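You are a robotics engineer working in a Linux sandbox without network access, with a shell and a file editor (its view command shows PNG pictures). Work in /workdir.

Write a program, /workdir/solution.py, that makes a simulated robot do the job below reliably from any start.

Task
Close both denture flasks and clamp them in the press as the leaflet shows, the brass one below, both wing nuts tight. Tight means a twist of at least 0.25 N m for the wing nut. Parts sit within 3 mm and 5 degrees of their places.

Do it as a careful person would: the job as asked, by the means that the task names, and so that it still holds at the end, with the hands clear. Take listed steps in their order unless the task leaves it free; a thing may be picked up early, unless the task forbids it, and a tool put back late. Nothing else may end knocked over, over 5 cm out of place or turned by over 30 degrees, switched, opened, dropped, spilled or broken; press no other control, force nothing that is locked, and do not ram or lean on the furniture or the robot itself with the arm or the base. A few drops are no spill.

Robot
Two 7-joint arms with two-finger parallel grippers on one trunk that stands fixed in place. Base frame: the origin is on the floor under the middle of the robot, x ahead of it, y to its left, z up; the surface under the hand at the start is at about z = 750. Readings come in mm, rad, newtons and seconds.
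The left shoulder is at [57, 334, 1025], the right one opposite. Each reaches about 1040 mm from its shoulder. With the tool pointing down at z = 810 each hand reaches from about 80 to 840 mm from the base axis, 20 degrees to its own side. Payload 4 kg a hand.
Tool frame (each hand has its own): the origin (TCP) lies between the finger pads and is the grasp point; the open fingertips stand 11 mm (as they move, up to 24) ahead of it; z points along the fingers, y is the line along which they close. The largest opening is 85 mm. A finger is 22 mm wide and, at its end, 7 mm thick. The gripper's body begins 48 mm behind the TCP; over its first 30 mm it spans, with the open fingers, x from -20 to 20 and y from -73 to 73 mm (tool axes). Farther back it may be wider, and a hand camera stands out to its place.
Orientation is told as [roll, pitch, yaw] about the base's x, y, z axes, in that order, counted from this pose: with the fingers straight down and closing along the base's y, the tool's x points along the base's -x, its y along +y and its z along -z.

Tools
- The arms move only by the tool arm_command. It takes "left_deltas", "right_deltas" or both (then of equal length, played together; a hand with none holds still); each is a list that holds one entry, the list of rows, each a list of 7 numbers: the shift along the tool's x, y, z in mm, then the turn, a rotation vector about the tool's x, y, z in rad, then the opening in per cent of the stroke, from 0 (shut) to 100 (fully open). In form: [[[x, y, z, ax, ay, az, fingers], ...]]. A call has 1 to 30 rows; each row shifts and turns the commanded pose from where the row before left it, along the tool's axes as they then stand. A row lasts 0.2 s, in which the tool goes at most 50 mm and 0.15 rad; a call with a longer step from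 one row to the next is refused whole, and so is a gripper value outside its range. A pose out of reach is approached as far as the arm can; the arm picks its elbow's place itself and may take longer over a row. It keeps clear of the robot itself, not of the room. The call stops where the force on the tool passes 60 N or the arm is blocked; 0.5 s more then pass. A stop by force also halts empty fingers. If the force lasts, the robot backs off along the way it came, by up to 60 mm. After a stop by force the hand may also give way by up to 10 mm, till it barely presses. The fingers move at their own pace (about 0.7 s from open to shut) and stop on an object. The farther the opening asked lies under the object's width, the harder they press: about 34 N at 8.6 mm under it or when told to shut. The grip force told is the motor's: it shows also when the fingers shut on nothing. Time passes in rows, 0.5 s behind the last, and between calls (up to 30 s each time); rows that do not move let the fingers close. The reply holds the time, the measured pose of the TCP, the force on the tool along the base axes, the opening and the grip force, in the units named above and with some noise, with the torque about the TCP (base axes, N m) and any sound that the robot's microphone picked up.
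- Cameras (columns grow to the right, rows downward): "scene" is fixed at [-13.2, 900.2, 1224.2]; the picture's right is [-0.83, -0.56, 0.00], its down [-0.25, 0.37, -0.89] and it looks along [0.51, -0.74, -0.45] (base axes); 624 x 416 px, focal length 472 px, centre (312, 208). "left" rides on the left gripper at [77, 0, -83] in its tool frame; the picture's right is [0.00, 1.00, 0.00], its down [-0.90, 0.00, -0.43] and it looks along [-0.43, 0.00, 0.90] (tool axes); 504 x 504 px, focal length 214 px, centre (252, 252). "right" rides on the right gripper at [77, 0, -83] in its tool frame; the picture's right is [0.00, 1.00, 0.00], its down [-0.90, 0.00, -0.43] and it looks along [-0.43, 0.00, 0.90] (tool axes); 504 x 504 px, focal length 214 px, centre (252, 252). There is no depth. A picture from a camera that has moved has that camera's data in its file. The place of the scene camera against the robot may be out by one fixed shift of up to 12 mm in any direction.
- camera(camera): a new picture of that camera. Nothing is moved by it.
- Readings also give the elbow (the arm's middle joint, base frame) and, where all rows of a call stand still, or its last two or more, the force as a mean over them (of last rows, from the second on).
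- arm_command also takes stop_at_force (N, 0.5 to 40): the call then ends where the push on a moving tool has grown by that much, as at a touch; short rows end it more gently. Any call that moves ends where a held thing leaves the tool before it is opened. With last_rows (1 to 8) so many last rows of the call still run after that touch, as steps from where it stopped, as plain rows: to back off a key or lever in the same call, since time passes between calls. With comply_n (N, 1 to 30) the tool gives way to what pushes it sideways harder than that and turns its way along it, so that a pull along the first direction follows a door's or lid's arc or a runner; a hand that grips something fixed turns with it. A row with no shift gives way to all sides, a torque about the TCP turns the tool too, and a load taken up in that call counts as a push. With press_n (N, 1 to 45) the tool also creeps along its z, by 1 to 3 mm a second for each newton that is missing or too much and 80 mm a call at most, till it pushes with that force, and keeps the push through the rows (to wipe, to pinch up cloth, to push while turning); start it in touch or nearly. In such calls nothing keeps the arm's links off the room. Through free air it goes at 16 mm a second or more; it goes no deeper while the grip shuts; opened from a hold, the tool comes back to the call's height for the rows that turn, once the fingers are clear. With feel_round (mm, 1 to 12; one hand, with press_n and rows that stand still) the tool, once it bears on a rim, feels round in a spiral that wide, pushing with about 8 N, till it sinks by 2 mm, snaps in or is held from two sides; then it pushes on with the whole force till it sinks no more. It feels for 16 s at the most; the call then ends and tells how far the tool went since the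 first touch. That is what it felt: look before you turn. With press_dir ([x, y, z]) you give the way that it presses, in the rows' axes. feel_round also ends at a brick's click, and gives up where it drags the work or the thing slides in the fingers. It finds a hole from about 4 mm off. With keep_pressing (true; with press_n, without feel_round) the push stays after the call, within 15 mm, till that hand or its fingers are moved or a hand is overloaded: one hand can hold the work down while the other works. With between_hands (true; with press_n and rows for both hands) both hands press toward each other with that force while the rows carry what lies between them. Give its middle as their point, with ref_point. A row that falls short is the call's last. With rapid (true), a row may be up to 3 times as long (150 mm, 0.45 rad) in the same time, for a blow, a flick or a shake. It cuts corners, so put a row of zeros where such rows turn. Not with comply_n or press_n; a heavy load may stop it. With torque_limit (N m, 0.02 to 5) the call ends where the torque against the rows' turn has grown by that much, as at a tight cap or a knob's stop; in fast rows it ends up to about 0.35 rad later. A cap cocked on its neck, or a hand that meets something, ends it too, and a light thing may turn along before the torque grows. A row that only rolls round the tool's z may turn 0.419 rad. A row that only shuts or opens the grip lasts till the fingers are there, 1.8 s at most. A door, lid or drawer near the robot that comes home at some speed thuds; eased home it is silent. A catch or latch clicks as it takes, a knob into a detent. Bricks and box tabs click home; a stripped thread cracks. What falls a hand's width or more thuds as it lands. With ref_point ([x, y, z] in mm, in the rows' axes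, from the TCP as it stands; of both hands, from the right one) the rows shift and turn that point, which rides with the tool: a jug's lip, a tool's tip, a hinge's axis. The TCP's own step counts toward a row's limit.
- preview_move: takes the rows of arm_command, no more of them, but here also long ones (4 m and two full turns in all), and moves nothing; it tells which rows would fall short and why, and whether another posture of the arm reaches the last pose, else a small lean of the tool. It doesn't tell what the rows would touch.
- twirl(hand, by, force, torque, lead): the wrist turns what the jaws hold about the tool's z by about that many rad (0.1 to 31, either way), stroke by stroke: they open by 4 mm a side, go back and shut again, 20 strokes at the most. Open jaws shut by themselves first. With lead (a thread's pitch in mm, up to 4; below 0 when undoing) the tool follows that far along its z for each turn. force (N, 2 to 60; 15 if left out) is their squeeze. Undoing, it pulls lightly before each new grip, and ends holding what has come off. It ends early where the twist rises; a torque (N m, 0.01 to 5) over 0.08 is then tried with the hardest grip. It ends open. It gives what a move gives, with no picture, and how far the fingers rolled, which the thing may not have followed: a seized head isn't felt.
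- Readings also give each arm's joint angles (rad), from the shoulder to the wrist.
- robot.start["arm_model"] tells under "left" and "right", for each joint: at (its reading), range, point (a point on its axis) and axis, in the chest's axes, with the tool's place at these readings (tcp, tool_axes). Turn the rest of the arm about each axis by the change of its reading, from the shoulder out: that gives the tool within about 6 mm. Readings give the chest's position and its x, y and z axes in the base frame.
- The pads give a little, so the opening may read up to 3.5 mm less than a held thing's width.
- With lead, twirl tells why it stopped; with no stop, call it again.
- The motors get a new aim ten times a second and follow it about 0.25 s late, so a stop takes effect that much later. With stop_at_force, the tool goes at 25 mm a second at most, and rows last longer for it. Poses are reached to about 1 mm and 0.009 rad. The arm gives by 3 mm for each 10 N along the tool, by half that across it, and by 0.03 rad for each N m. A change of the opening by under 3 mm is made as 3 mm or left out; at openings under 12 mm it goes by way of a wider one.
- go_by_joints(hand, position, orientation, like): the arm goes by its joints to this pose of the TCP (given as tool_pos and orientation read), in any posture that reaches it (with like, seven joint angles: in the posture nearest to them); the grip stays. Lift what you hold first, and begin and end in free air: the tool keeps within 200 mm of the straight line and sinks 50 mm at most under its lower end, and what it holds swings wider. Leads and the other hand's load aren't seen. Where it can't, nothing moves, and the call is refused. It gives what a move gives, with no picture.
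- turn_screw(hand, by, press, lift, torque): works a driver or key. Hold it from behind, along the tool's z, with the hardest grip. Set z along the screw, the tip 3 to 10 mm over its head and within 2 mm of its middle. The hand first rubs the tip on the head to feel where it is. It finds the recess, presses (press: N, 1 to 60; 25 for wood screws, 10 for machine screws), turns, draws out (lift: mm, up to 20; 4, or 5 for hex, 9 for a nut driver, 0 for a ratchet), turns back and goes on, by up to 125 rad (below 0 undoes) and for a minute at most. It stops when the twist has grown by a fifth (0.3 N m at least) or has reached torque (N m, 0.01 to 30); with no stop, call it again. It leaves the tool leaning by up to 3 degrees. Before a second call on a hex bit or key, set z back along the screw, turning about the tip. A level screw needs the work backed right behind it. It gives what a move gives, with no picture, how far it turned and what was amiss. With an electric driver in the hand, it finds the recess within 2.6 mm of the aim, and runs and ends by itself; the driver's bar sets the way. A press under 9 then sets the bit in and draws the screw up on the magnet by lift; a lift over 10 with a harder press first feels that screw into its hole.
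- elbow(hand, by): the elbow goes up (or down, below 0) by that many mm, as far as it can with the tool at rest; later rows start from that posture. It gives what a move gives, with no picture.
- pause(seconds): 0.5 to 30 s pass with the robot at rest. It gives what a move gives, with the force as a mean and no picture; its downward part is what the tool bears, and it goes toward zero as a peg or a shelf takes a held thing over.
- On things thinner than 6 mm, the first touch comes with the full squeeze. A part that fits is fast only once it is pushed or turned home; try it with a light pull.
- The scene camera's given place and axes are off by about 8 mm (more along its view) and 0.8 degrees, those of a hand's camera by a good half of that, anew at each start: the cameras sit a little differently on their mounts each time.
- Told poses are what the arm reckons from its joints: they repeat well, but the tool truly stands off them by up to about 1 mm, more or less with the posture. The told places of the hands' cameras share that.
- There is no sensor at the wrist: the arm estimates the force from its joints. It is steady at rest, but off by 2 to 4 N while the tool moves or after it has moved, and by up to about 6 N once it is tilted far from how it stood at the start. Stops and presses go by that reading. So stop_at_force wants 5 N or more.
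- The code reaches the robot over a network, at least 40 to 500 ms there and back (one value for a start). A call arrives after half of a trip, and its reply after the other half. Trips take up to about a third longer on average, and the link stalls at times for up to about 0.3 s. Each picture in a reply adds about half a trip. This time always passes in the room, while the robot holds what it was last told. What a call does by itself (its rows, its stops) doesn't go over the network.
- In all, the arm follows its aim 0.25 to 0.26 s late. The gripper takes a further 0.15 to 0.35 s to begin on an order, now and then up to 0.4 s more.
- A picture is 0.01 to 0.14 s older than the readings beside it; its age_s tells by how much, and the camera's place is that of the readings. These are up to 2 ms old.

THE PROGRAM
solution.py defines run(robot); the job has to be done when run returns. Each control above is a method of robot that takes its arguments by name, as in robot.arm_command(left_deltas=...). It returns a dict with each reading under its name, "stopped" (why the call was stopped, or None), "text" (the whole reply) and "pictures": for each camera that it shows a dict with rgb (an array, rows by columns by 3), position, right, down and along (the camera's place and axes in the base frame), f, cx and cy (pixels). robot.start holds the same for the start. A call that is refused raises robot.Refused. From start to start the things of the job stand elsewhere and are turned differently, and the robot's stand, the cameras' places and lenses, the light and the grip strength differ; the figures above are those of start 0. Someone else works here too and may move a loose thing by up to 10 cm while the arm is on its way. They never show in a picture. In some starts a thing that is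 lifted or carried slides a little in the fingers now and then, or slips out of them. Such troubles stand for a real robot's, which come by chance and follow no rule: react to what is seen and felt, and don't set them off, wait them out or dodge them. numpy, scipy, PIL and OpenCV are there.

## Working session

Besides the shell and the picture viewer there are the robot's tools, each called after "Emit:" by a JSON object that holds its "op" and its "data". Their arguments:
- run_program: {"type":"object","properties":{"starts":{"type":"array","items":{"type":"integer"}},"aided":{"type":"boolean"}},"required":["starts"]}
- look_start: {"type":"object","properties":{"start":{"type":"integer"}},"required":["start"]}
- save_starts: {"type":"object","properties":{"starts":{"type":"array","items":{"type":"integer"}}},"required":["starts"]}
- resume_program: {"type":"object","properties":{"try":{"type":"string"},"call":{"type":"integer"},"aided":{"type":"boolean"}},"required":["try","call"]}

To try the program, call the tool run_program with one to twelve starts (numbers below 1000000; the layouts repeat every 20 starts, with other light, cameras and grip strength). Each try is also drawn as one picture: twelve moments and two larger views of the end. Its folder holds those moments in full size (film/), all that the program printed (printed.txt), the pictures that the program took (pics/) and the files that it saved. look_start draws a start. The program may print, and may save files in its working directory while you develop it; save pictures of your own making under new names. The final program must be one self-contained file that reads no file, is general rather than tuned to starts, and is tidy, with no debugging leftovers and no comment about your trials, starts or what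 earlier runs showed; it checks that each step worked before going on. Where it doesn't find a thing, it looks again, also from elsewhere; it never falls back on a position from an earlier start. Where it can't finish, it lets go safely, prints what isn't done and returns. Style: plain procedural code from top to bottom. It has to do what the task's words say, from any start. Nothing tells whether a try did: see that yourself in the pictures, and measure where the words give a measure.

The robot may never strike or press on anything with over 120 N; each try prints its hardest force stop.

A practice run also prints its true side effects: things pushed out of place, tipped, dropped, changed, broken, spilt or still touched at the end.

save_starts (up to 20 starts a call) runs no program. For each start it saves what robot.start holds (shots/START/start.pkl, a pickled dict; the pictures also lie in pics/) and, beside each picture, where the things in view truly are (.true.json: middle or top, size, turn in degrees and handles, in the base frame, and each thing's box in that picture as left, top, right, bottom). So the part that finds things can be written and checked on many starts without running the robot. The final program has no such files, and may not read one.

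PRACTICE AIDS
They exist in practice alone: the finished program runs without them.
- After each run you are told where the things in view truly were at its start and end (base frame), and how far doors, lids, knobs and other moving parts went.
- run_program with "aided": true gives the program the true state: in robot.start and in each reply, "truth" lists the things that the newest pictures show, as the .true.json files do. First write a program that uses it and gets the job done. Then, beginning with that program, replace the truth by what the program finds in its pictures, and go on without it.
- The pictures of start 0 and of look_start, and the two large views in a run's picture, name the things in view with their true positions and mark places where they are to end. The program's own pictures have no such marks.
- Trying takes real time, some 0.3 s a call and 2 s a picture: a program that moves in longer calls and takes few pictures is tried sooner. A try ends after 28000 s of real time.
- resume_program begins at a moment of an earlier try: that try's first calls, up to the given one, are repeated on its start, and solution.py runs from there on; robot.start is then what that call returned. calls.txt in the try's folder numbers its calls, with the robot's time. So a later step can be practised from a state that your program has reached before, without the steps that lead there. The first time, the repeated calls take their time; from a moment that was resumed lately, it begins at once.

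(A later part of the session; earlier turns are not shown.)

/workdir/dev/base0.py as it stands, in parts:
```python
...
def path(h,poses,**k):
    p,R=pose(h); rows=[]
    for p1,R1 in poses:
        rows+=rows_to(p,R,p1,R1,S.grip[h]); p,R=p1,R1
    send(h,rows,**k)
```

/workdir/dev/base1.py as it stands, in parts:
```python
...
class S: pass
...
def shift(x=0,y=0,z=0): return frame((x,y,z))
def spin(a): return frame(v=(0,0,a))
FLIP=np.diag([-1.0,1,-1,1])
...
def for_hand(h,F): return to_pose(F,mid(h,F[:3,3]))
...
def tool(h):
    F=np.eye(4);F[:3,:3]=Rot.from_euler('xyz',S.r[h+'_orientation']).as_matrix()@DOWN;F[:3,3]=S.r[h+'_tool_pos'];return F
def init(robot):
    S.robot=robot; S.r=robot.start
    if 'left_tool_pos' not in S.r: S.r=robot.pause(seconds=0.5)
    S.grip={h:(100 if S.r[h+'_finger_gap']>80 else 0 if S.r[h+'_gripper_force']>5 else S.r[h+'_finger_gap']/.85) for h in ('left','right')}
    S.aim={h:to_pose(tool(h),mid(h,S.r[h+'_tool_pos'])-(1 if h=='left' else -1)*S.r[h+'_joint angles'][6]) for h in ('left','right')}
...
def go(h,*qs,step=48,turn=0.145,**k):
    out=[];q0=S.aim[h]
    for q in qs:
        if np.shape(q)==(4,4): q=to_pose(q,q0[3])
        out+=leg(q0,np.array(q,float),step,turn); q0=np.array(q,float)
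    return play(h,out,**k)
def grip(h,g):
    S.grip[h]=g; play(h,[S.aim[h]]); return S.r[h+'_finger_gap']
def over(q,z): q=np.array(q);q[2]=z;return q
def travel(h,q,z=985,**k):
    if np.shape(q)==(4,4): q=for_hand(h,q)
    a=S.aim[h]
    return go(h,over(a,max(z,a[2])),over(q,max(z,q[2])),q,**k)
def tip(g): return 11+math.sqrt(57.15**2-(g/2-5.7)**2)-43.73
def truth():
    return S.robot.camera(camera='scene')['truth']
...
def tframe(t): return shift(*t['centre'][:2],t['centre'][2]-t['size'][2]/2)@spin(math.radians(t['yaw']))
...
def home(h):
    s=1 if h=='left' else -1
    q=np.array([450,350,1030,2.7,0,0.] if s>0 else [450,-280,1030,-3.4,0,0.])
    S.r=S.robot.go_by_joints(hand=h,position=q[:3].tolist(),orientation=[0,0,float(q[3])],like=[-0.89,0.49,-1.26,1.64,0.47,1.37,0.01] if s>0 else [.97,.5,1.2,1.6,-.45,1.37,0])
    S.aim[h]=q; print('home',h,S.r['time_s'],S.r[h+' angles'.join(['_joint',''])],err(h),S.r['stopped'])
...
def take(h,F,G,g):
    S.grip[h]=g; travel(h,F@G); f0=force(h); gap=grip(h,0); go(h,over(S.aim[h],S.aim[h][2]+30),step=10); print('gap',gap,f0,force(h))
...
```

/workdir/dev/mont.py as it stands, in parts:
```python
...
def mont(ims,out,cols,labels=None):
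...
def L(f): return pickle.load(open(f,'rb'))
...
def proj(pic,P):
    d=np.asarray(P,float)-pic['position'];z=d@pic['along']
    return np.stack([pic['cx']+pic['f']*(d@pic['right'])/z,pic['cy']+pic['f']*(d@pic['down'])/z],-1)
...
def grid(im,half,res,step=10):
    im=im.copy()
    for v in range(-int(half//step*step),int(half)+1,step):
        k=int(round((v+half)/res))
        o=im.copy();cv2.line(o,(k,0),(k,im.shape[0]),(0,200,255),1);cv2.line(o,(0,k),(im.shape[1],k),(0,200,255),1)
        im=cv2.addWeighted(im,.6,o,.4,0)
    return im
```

Emit:
{"op": "run_program", "data": {"starts": [0,1,14,18], "aided": true}}

```text
start 0: the program ran to its end; ended at 111 s after 52 calls; force stops 0; side effects: none; picture: runs/021_start0/film.png
truly, at the start (base frame, mm): flask press middle [455.0, 115.0, 843.0], turned -90.0 degrees; brass flask bottom middle [318.0, 453.0, 778.0], turned -89.0 degrees; brass flask ring middle [574.0, 505.0, 772.0], turned -12.0 degrees; brass flask lid middle [461.0, 314.0, 766.0], turned 17.0 degrees; alloy flask bottom middle [295.0, 126.0, 770.0], turned -40.0 degrees; alloy flask ring middle [279.0, -65.0, 775.0], turned -4.0 degrees; alloy flask lid middle [524.0, -237.0, 766.0], turned -108.0 degrees; pressure bar middle [314.0, -260.0, 770.0], turned 114.0 degrees; press spring middle [380.0, 562.0, 761.0], turned 32.0 degrees; press spring middle [566.0, 44.0, 761.0], turned 133.0 degrees; wing nut middle [297.0, 557.0, 759.0], turned 12.0 degrees; wing nut middle [363.0, 246.0, 771.0], turned -69.0 degrees; right flask board middle [412.0, -157.0, 758.0], turned -94.0 degrees; left flask board middle [403.0, 384.0, 760.0], turned -89.0 degrees; flask press leaflet middle [739.0, 102.0, 883.0], turned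 -91.0 degrees
truly, at the end (base frame, mm): flask press middle [455.0, 115.0, 843.0], turned -90.0 degrees; brass flask bottom middle [318.0, 453.0, 778.0], turned -89.0 degrees; brass flask ring middle [574.0, 505.0, 772.0], turned -12.0 degrees; brass flask lid middle [461.0, 314.0, 766.0], turned 17.0 degrees; alloy flask bottom middle [295.0, 126.0, 770.0], turned -40.0 degrees; alloy flask ring middle [279.0, -65.0, 775.0], turned -4.0 degrees; alloy flask lid middle [524.0, -237.0, 766.0], turned -108.0 degrees; pressure bar middle [314.0, -260.0, 770.0], turned 114.0 degrees; press spring middle [380.0, 562.0, 761.0], turned 32.0 degrees; press spring middle [566.0, 44.0, 761.0], turned 133.0 degrees; wing nut middle [297.0, 557.0, 759.0], turned 12.0 degrees; wing nut middle [363.0, 246.0, 771.0], turned -69.0 degrees; left flask board middle [403.0, 384.0, 760.0], turned -89.0 degrees; right flask board middle [412.0, -157.0, 758.0], turned -94.0 degrees; flask press leaflet middle [739.0, 102.0, 883.0], turned -91.0 degrees
home right 7.8 [0.99, 0.367, 1.201, 1.684, -0.353, 1.332, 0.019] [-0.3   -0.3    0.2    0.004  0.003 -0.002] None
home left 15.9 [-0.871, 0.456, -1.201, 1.635, 0.431, 1.351, 0.051] [ 0.1   -0.3    0.1    0.    -0.003  0.001] None
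26

start 1: the program ran to its end; ended at 122 s after 56 calls; force stops 0; side effects: none; picture: runs/021_start1/film.png
truly, at the start (base frame, mm): flask press middle [516.0, 96.0, 843.0], turned -85.0 degrees; brass flask bottom middle [314.0, 481.0, 778.0], turned 165.0 degrees; brass flask ring middle [522.0, 508.0, 775.0], turned 38.0 degrees; brass flask lid middle [528.0, 271.0, 766.0], turned 90.0 degrees; alloy flask bottom middle [307.0, -132.0, 778.0], turned -170.0 degrees; alloy flask ring middle [521.0, -155.0, 775.0], turned -156.0 degrees; alloy flask lid middle [503.0, -335.0, 766.0], turned -66.0 degrees; pressure bar middle [330.0, -341.0, 766.0], turned -108.0 degrees; press spring middle [408.0, 229.0, 760.0], turned 175.0 degrees; press spring middle [348.0, 58.0, 761.0], turned -125.0 degrees; wing nut middle [362.0, 352.0, 771.0], turned -170.0 degrees; wing nut middle [327.0, 213.0, 763.0], turned -58.0 degrees; right flask board middle [458.0, -196.0, 758.0], turned -87.0 degrees; flask press leaflet middle [757.0, 139.0, 883.0], turned -88.0 degrees; left flask board middle [455.0, 390.0, 760.0], turned -90.0 degrees
truly, at the end (base frame, mm): flask press middle [516.0, 96.0, 843.0], turned -85.0 degrees; brass flask bottom middle [314.0, 481.0, 778.0], turned 165.0 degrees; brass flask ring middle [522.0, 508.0, 775.0], turned 38.0 degrees; brass flask lid middle [528.0, 271.0, 766.0], turned 90.0 degrees; alloy flask bottom middle [307.0, -132.0, 778.0], turned -170.0 degrees; alloy flask ring middle [521.0, -155.0, 775.0], turned -156.0 degrees; alloy flask lid middle [503.0, -335.0, 766.0], turned -66.0 degrees; pressure bar middle [330.0, -341.0, 766.0], turned -108.0 degrees; press spring middle [408.0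, 229.0, 760.0], turned 175.0 degrees; press spring middle [348.0, 58.0, 761.0], turned -125.0 degrees; wing nut middle [362.0, 352.0, 771.0], turned -170.0 degrees; wing nut middle [327.0, 213.0, 763.0], turned -58.0 degrees; left flask board middle [455.0, 390.0, 760.0], turned -90.0 degrees; right flask board middle [458.0, -196.0, 758.0], turned -87.0 degrees; flask press leaflet middle [757.0, 139.0, 883.0], turned -88.0 degrees
home right 7.9 [0.979, 0.367, 1.183, 1.679, -0.347, 1.335, 0.005] [ 0.4    0.4   -0.1   -0.001  0.001  0.002] None
home left 15.8 [-0.869, 0.452, -1.194, 1.639, 0.428, 1.344, 0.054] [ 0.5   -0.3   -0.5    0.    -0.001 -0.003] None
28

start 14: the program ran to its end; ended at 112 s after 48 calls; force stops 0; side effects: none; picture: runs/021_start14/film.png
truly, at the start (base frame, mm): flask press middle [583.0, 55.0, 843.0], turned -90.0 degrees; brass flask bottom middle [424.0, 103.0, 770.0], turned -9.0 degrees; brass flask ring middle [682.0, 408.0, 774.0], turned 81.0 degrees; brass flask lid middle [580.0, 241.0, 766.0], turned -32.0 degrees; alloy flask bottom middle [347.0, -121.0, 778.0], turned 5.0 degrees; alloy flask ring middle [485.0, -116.0, 775.0], turned -91.0 degrees; alloy flask lid middle [615.0, -301.0, 766.0], turned -103.0 degrees; pressure bar middle [372.0, -286.0, 768.0], turned -97.0 degrees; press spring middle [638.0, 534.0, 761.0], turned 97.0 degrees; press spring middle [370.0, 503.0, 760.0], turned -176.0 degrees; wing nut middle [409.0, 412.0, 771.0], turned 112.0 degrees; wing nut middle [344.0, -4.0, 763.0], turned 151.0 degrees; left flask board middle [505.0, 340.0, 760.0], turned -90.0 degrees; right flask board middle [508.0, -194.0, 758.0], turned -92.0 degrees
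truly, at the end (base frame, mm): flask press middle [583.0, 55.0, 843.0], turned -90.0 degrees; brass flask bottom middle [424.0, 103.0, 770.0], turned -9.0 degrees; brass flask ring middle [682.0, 408.0, 774.0], turned 81.0 degrees; brass flask lid middle [580.0, 241.0, 766.0], turned -32.0 degrees; alloy flask bottom middle [347.0, -121.0, 778.0], turned 5.0 degrees; alloy flask ring middle [485.0, -116.0, 775.0], turned -91.0 degrees; alloy flask lid middle [615.0, -301.0, 766.0], turned -103.0 degrees; pressure bar middle [372.0, -286.0, 768.0], turned -97.0 degrees; press spring middle [638.0, 534.0, 761.0], turned 97.0 degrees; press spring middle [370.0, 503.0, 760.0], turned -176.0 degrees; wing nut middle [409.0, 412.0, 771.0], turned 112.0 degrees; wing nut middle [344.0, -4.0, 763.0], turned 151.0 degrees; left flask board middle [505.0, 340.0, 760.0], turned -90.0 degrees; right flask board middle [508.0, -194.0, 758.0], turned -92.0 degrees
home right 7.9 [0.977, 0.363, 1.18, 1.679, -0.344, 1.335, 0.002] [-0.3    0.3    0.3   -0.002 -0.001  0.004] None
home left 16.3 [-0.869, 0.456, -1.197, 1.635, 0.429, 1.351, 0.059] [ 0.3   -0.5    0.    -0.005 -0.004  0.002] None
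24

start 18: the program ran to its end; ended at 105 s after 48 calls; force stops 0; side effects: none; picture: runs/021_start18/film.png
truly, at the start (base frame, mm): flask press middle [477.0, 52.0, 843.0], turned -114.0 degrees; brass flask bottom middle [288.0, 438.0, 778.0], turned 13.0 degrees; brass flask ring middle [467.0, 461.0, 775.0], turned -13.0 degrees; brass flask lid middle [479.0, 260.0, 766.0], turned -9.0 degrees; alloy flask bottom middle [301.0, -196.0, 778.0], turned 74.0 degrees; alloy flask ring middle [505.0, -160.0, 775.0], turned 12.0 degrees; alloy flask lid middle [559.0, -317.0, 765.0], turned -50.0 degrees; pressure bar middle [398.0, -369.0, 763.0], turned 48.0 degrees; press spring middle [400.0, 285.0, 769.0], turned 132.0 degrees; press spring middle [273.0, 56.0, 761.0], turned -114.0 degrees; wing nut middle [338.0, 57.0, 763.0], turned -107.0 degrees; wing nut middle [300.0, 204.0, 760.0], turned -10.0 degrees; left flask board middle [408.0, 358.0, 760.0], turned -95.0 degrees; right flask board middle [390.0, -224.0, 758.0], turned -90.0 degrees; flask press leaflet middle [740.0, 31.0, 883.0], turned -97.0 degrees
truly, at the end (base frame, mm): flask press middle [477.0, 52.0, 843.0], turned -114.0 degrees; brass flask bottom middle [288.0, 438.0, 778.0], turned 13.0 degrees; brass flask ring middle [467.0, 461.0, 775.0], turned -13.0 degrees; brass flask lid middle [479.0, 260.0, 766.0], turned -9.0 degrees; alloy flask bottom middle [301.0, -196.0, 778.0], turned 74.0 degrees; alloy flask ring middle [505.0, -160.0, 775.0], turned 12.0 degrees; alloy flask lid middle [559.0, -317.0, 765.0], turned -50.0 degrees; pressure bar middle [398.0, -369.0, 763.0], turned 48.0 degrees; press spring middle [400.0, 285.0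, 769.0], turned 132.0 degrees; press spring middle [273.0, 56.0, 761.0], turned -114.0 degrees; wing nut middle [338.0, 57.0, 763.0], turned -107.0 degrees; wing nut middle [300.0, 204.0, 760.0], turned -10.0 degrees; left flask board middle [408.0, 358.0, 760.0], turned -95.0 degrees; right flask board middle [390.0, -224.0, 758.0], turned -90.0 degrees
home right 7.8 [0.979, 0.365, 1.183, 1.679, -0.346, 1.333, 0.007] [ 0.1   -0.1    0.5    0.002 -0.     0.   ] None
home left 15.9 [-0.874, 0.456, -1.203, 1.639, 0.431, 1.347, 0.049] [ 0.3   -0.1    0.     0.002 -0.003 -0.002] None
24
```

```bash
cd /workdir; mkdir -p data; for s in 0 1 14 18; do cp runs/021_start$s/data.pkl data/$s.pkl; done; cp solution.py dev/collect.py
cat dev/base1.py > solution.py; cat >> solution.py <<'EOF'
def shot(h,name):
    r=S.robot.camera(camera=h)
    S.data.append(dict(name=name,hand=h,pic=r['pictures'][h],tool={a:tool(a) for a in S.aim},gap=S.r['left_finger_gap']))
def run(robot):
    init(robot); S.data=[]
    home('right'); home('left')
    F=tframe(min([t for t in truth() if t['name']=='wing nut'],key=lambda t:t['centre'][1]))
    h='left'
    G=shift(z=10+tip(21))@spin(math.pi)@FLIP
    take(h,F,G,55)
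    go(h,over(S.aim[h],1000),[330,200,1000,math.pi/2,0,0],[330,200,900,math.pi/2,0,0])
    # right camera level, looking along +y
    t=math.radians(64.5)
    go('right',[330,-20,1000,-math.pi/2,0,0])
    q=np.array([330,-10,1000,-1.5*math.pi,0,0.]); go('right',q)
    q=np.array([330,-10,990,-1.5*math.pi,t,0.]); go('right',q)
    for yaw,g in ((math.pi/2,0),(math.pi,0),(1.5*math.pi,0)):
        go(h,[330,200,930,yaw,0,0]); shot('right','hand')
    go(h,[330,140,1010,math.pi,0,0]); shot('right','nut')
    go(h,over(S.aim[h],1000)); 
    q=for_hand(h,F@G); travel(h,q); grip(h,55); travel(h,[330,200,930,math.pi/2,0,0]); 
    for g in (45,72,100):
        grip(h,g); shot('right','hand'); shot('left','own')
    pickle.dump(dict(shots=S.data),open('data.pkl','wb'))
EOF
```

```text
(no output)
```

Emit:
{"op": "run_program", "data": {"starts": [0], "aided": true}}

```text
start 0: the program ran to its end; ended at 68 s after 33 calls; force stops 0; side effects: none; picture: runs/022_start0/film.png
truly, at the start (base frame, mm): flask press middle [455.0, 115.0, 843.0], turned -90.0 degrees; brass flask bottom middle [318.0, 453.0, 778.0], turned -89.0 degrees; brass flask ring middle [574.0, 505.0, 772.0], turned -12.0 degrees; brass flask lid middle [461.0, 314.0, 766.0], turned 17.0 degrees; alloy flask bottom middle [295.0, 126.0, 770.0], turned -40.0 degrees; alloy flask ring middle [279.0, -65.0, 775.0], turned -4.0 degrees; alloy flask lid middle [524.0, -237.0, 766.0], turned -108.0 degrees; pressure bar middle [314.0, -260.0, 770.0], turned 114.0 degrees; press spring middle [380.0, 562.0, 761.0], turned 32.0 degrees; press spring middle [566.0, 44.0, 761.0], turned 133.0 degrees; wing nut middle [297.0, 557.0, 759.0], turned 12.0 degrees; wing nut middle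 [363.0, 246.0, 771.0], turned -69.0 degrees; right flask board middle [412.0, -157.0, 758.0], turned -94.0 degrees; left flask board middle [403.0, 384.0, 760.0], turned -89.0 degrees; flask press leaflet middle [739.0, 102.0, 883.0], turned -91.0 degrees
truly, at the end (base frame, mm): flask press middle [455.0, 115.0, 843.0], turned -90.0 degrees; brass flask bottom middle [318.0, 453.0, 778.0], turned -89.0 degrees; brass flask ring middle [574.0, 505.0, 772.0], turned -12.0 degrees; brass flask lid middle [461.0, 314.0, 766.0], turned 17.0 degrees; alloy flask bottom middle [295.0, 126.0, 770.0], turned -40.0 degrees; alloy flask ring middle [279.0, -65.0, 775.0], turned -4.0 degrees; alloy flask lid middle [524.0, -237.0, 766.0], turned -108.0 degrees; pressure bar middle [314.0, -260.0, 770.0], turned 114.0 degrees; press spring middle [380.0, 562.0, 761.0], turned 32.0 degrees; press spring middle [566.0, 44.0, 761.0], turned 133.0 degrees; wing nut middle [297.0, 557.0, 759.0], turned 12.0 degrees; wing nut middle [363.0, 245.0, 771.0], turned -69.0 degrees; left flask board middle [403.0, 384.0, 760.0], turned -89.0 degrees; right flask board middle [412.0, -157.0, 758.0], turned -94.0 degrees; flask press leaflet middle [739.0, 102.0, 883.0], turned -91.0 degrees
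home right 7.8 [0.99, 0.367, 1.201, 1.684, -0.353, 1.332, 0.019] [-0.3   -0.3    0.2    0.004  0.003 -0.002] None
home left 15.9 [-0.871, 0.456, -1.201, 1.635, 0.431, 1.351, 0.051] [ 0.1   -0.3    0.1    0.    -0.003  0.001] None
gap 20.8 ([-0.2, 0.8, -0.5], [-0.06, -0.01, -0.03], 47.2) ([-0.6, -0.6, -1.1], [0.16, -0.17, -0.22], 20.8)
```

```bash
cd /workdir; python3 -c "
import sys; sys.path.insert(0,'dev')
from mont import *
d=L('runs/022_start0/data.pkl')['shots']
mont([s['pic']['rgb'] for s in d if s['name']!='own'],'view/a.png',4)
"
```

```text
(no output)
```

View /workdir/view/a.png

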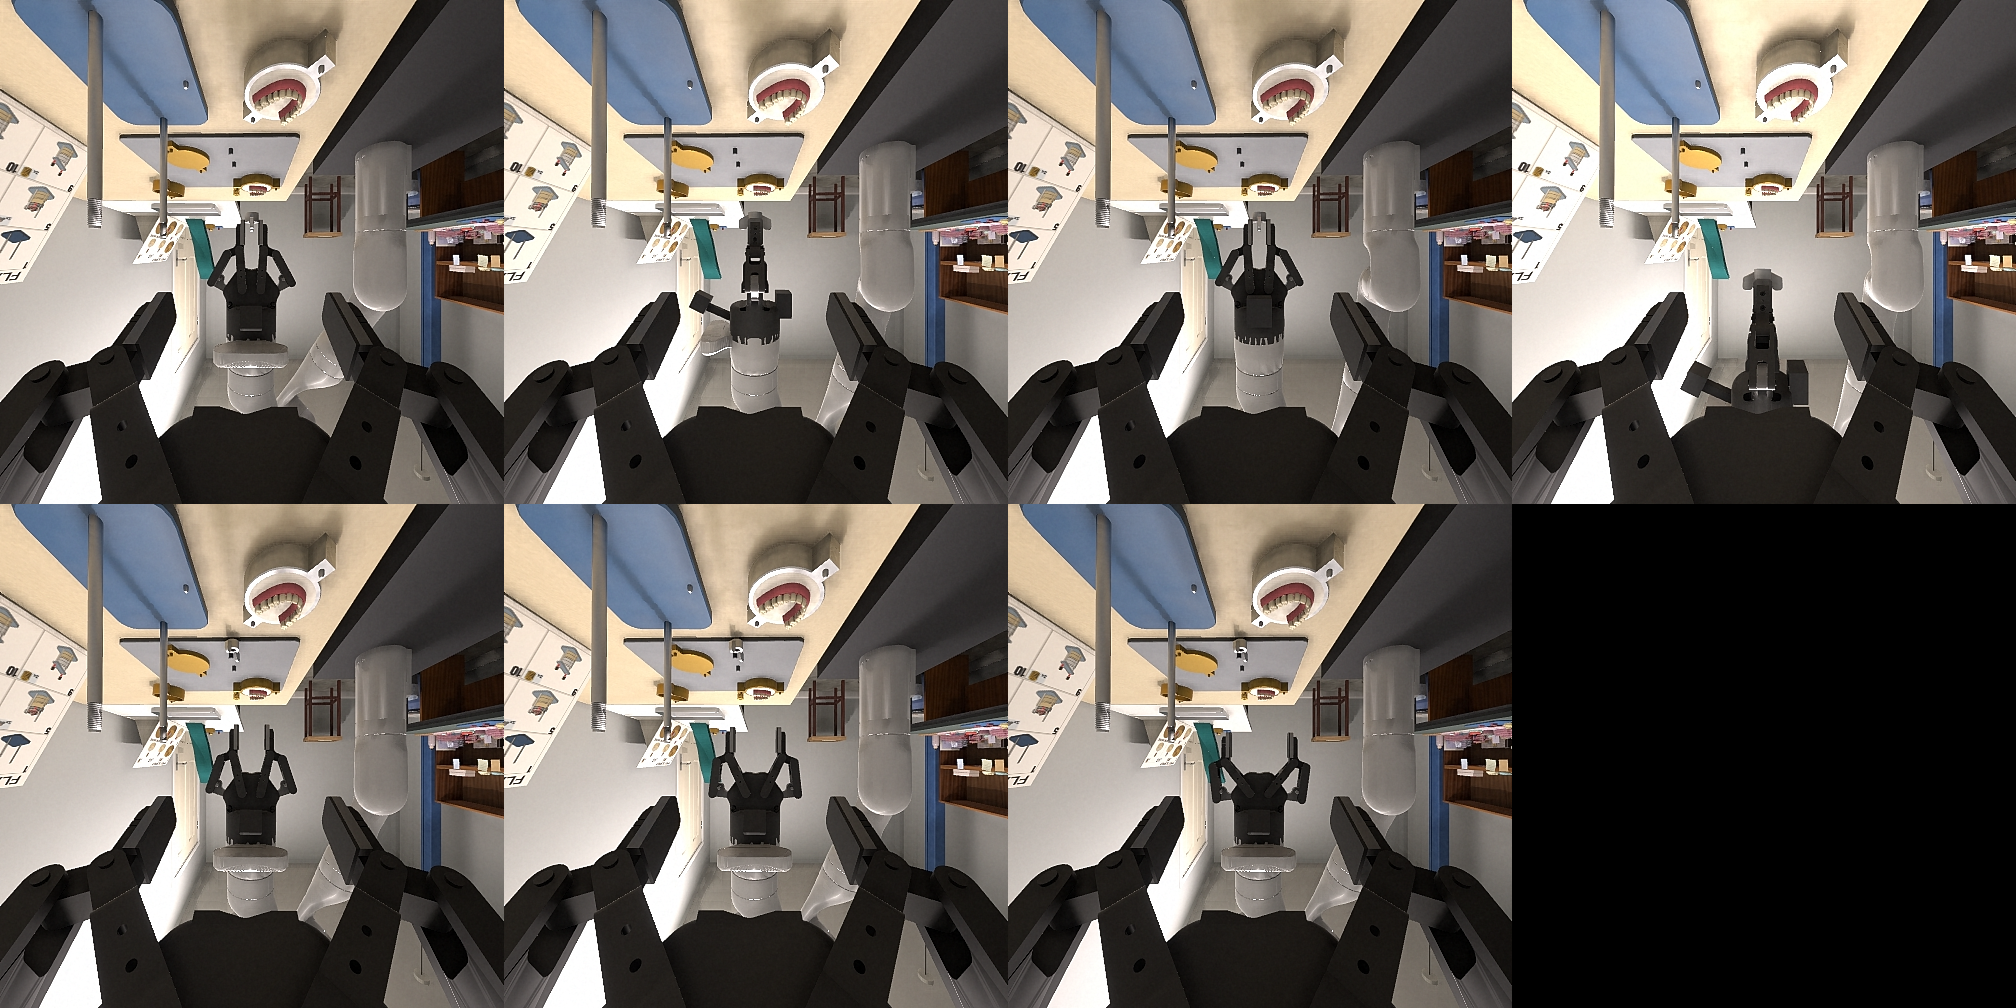

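```bash
cd /workdir; python3 -c "
import sys; sys.path.insert(0,'dev')
from mont import *
d=[s for s in L('runs/022_start0/data.pkl')['shots'] if s['name']!='own']
def plane(s,ax,half,res,z0,off=0,step=20):
    g=np.arange(-half,half,res)+res/2
    U,V=np.meshgrid(g,g); P=np.zeros(U.shape+(3,)); P[...,ax]=U; P[...,2]=V+z0; P[...,1-ax]=off
    F=s['tool']['left']; uv=proj(s['pic'],P@F[:3,:3].T+F[:3,3]).astype(np.float32)-.5
    im=cv2.remap(s['pic']['rgb'],uv[...,0],uv[...,1],cv2.INTER_CUBIC)
    return grid((255*(im/255)**.6).astype(np.uint8),half,res,step)
mont([plane(d[0],1,120,.45,-80),plane(d[1],0,120,.45,-80),plane(d[3],0,30,.1125,20,step=5),plane(d[4],1,120,.45,-80),plane(d[5],1,120,.45,-80),plane(d[6],1,120,.45,-80)],'view/a.png',3)
"
```

```text
(no output)
```

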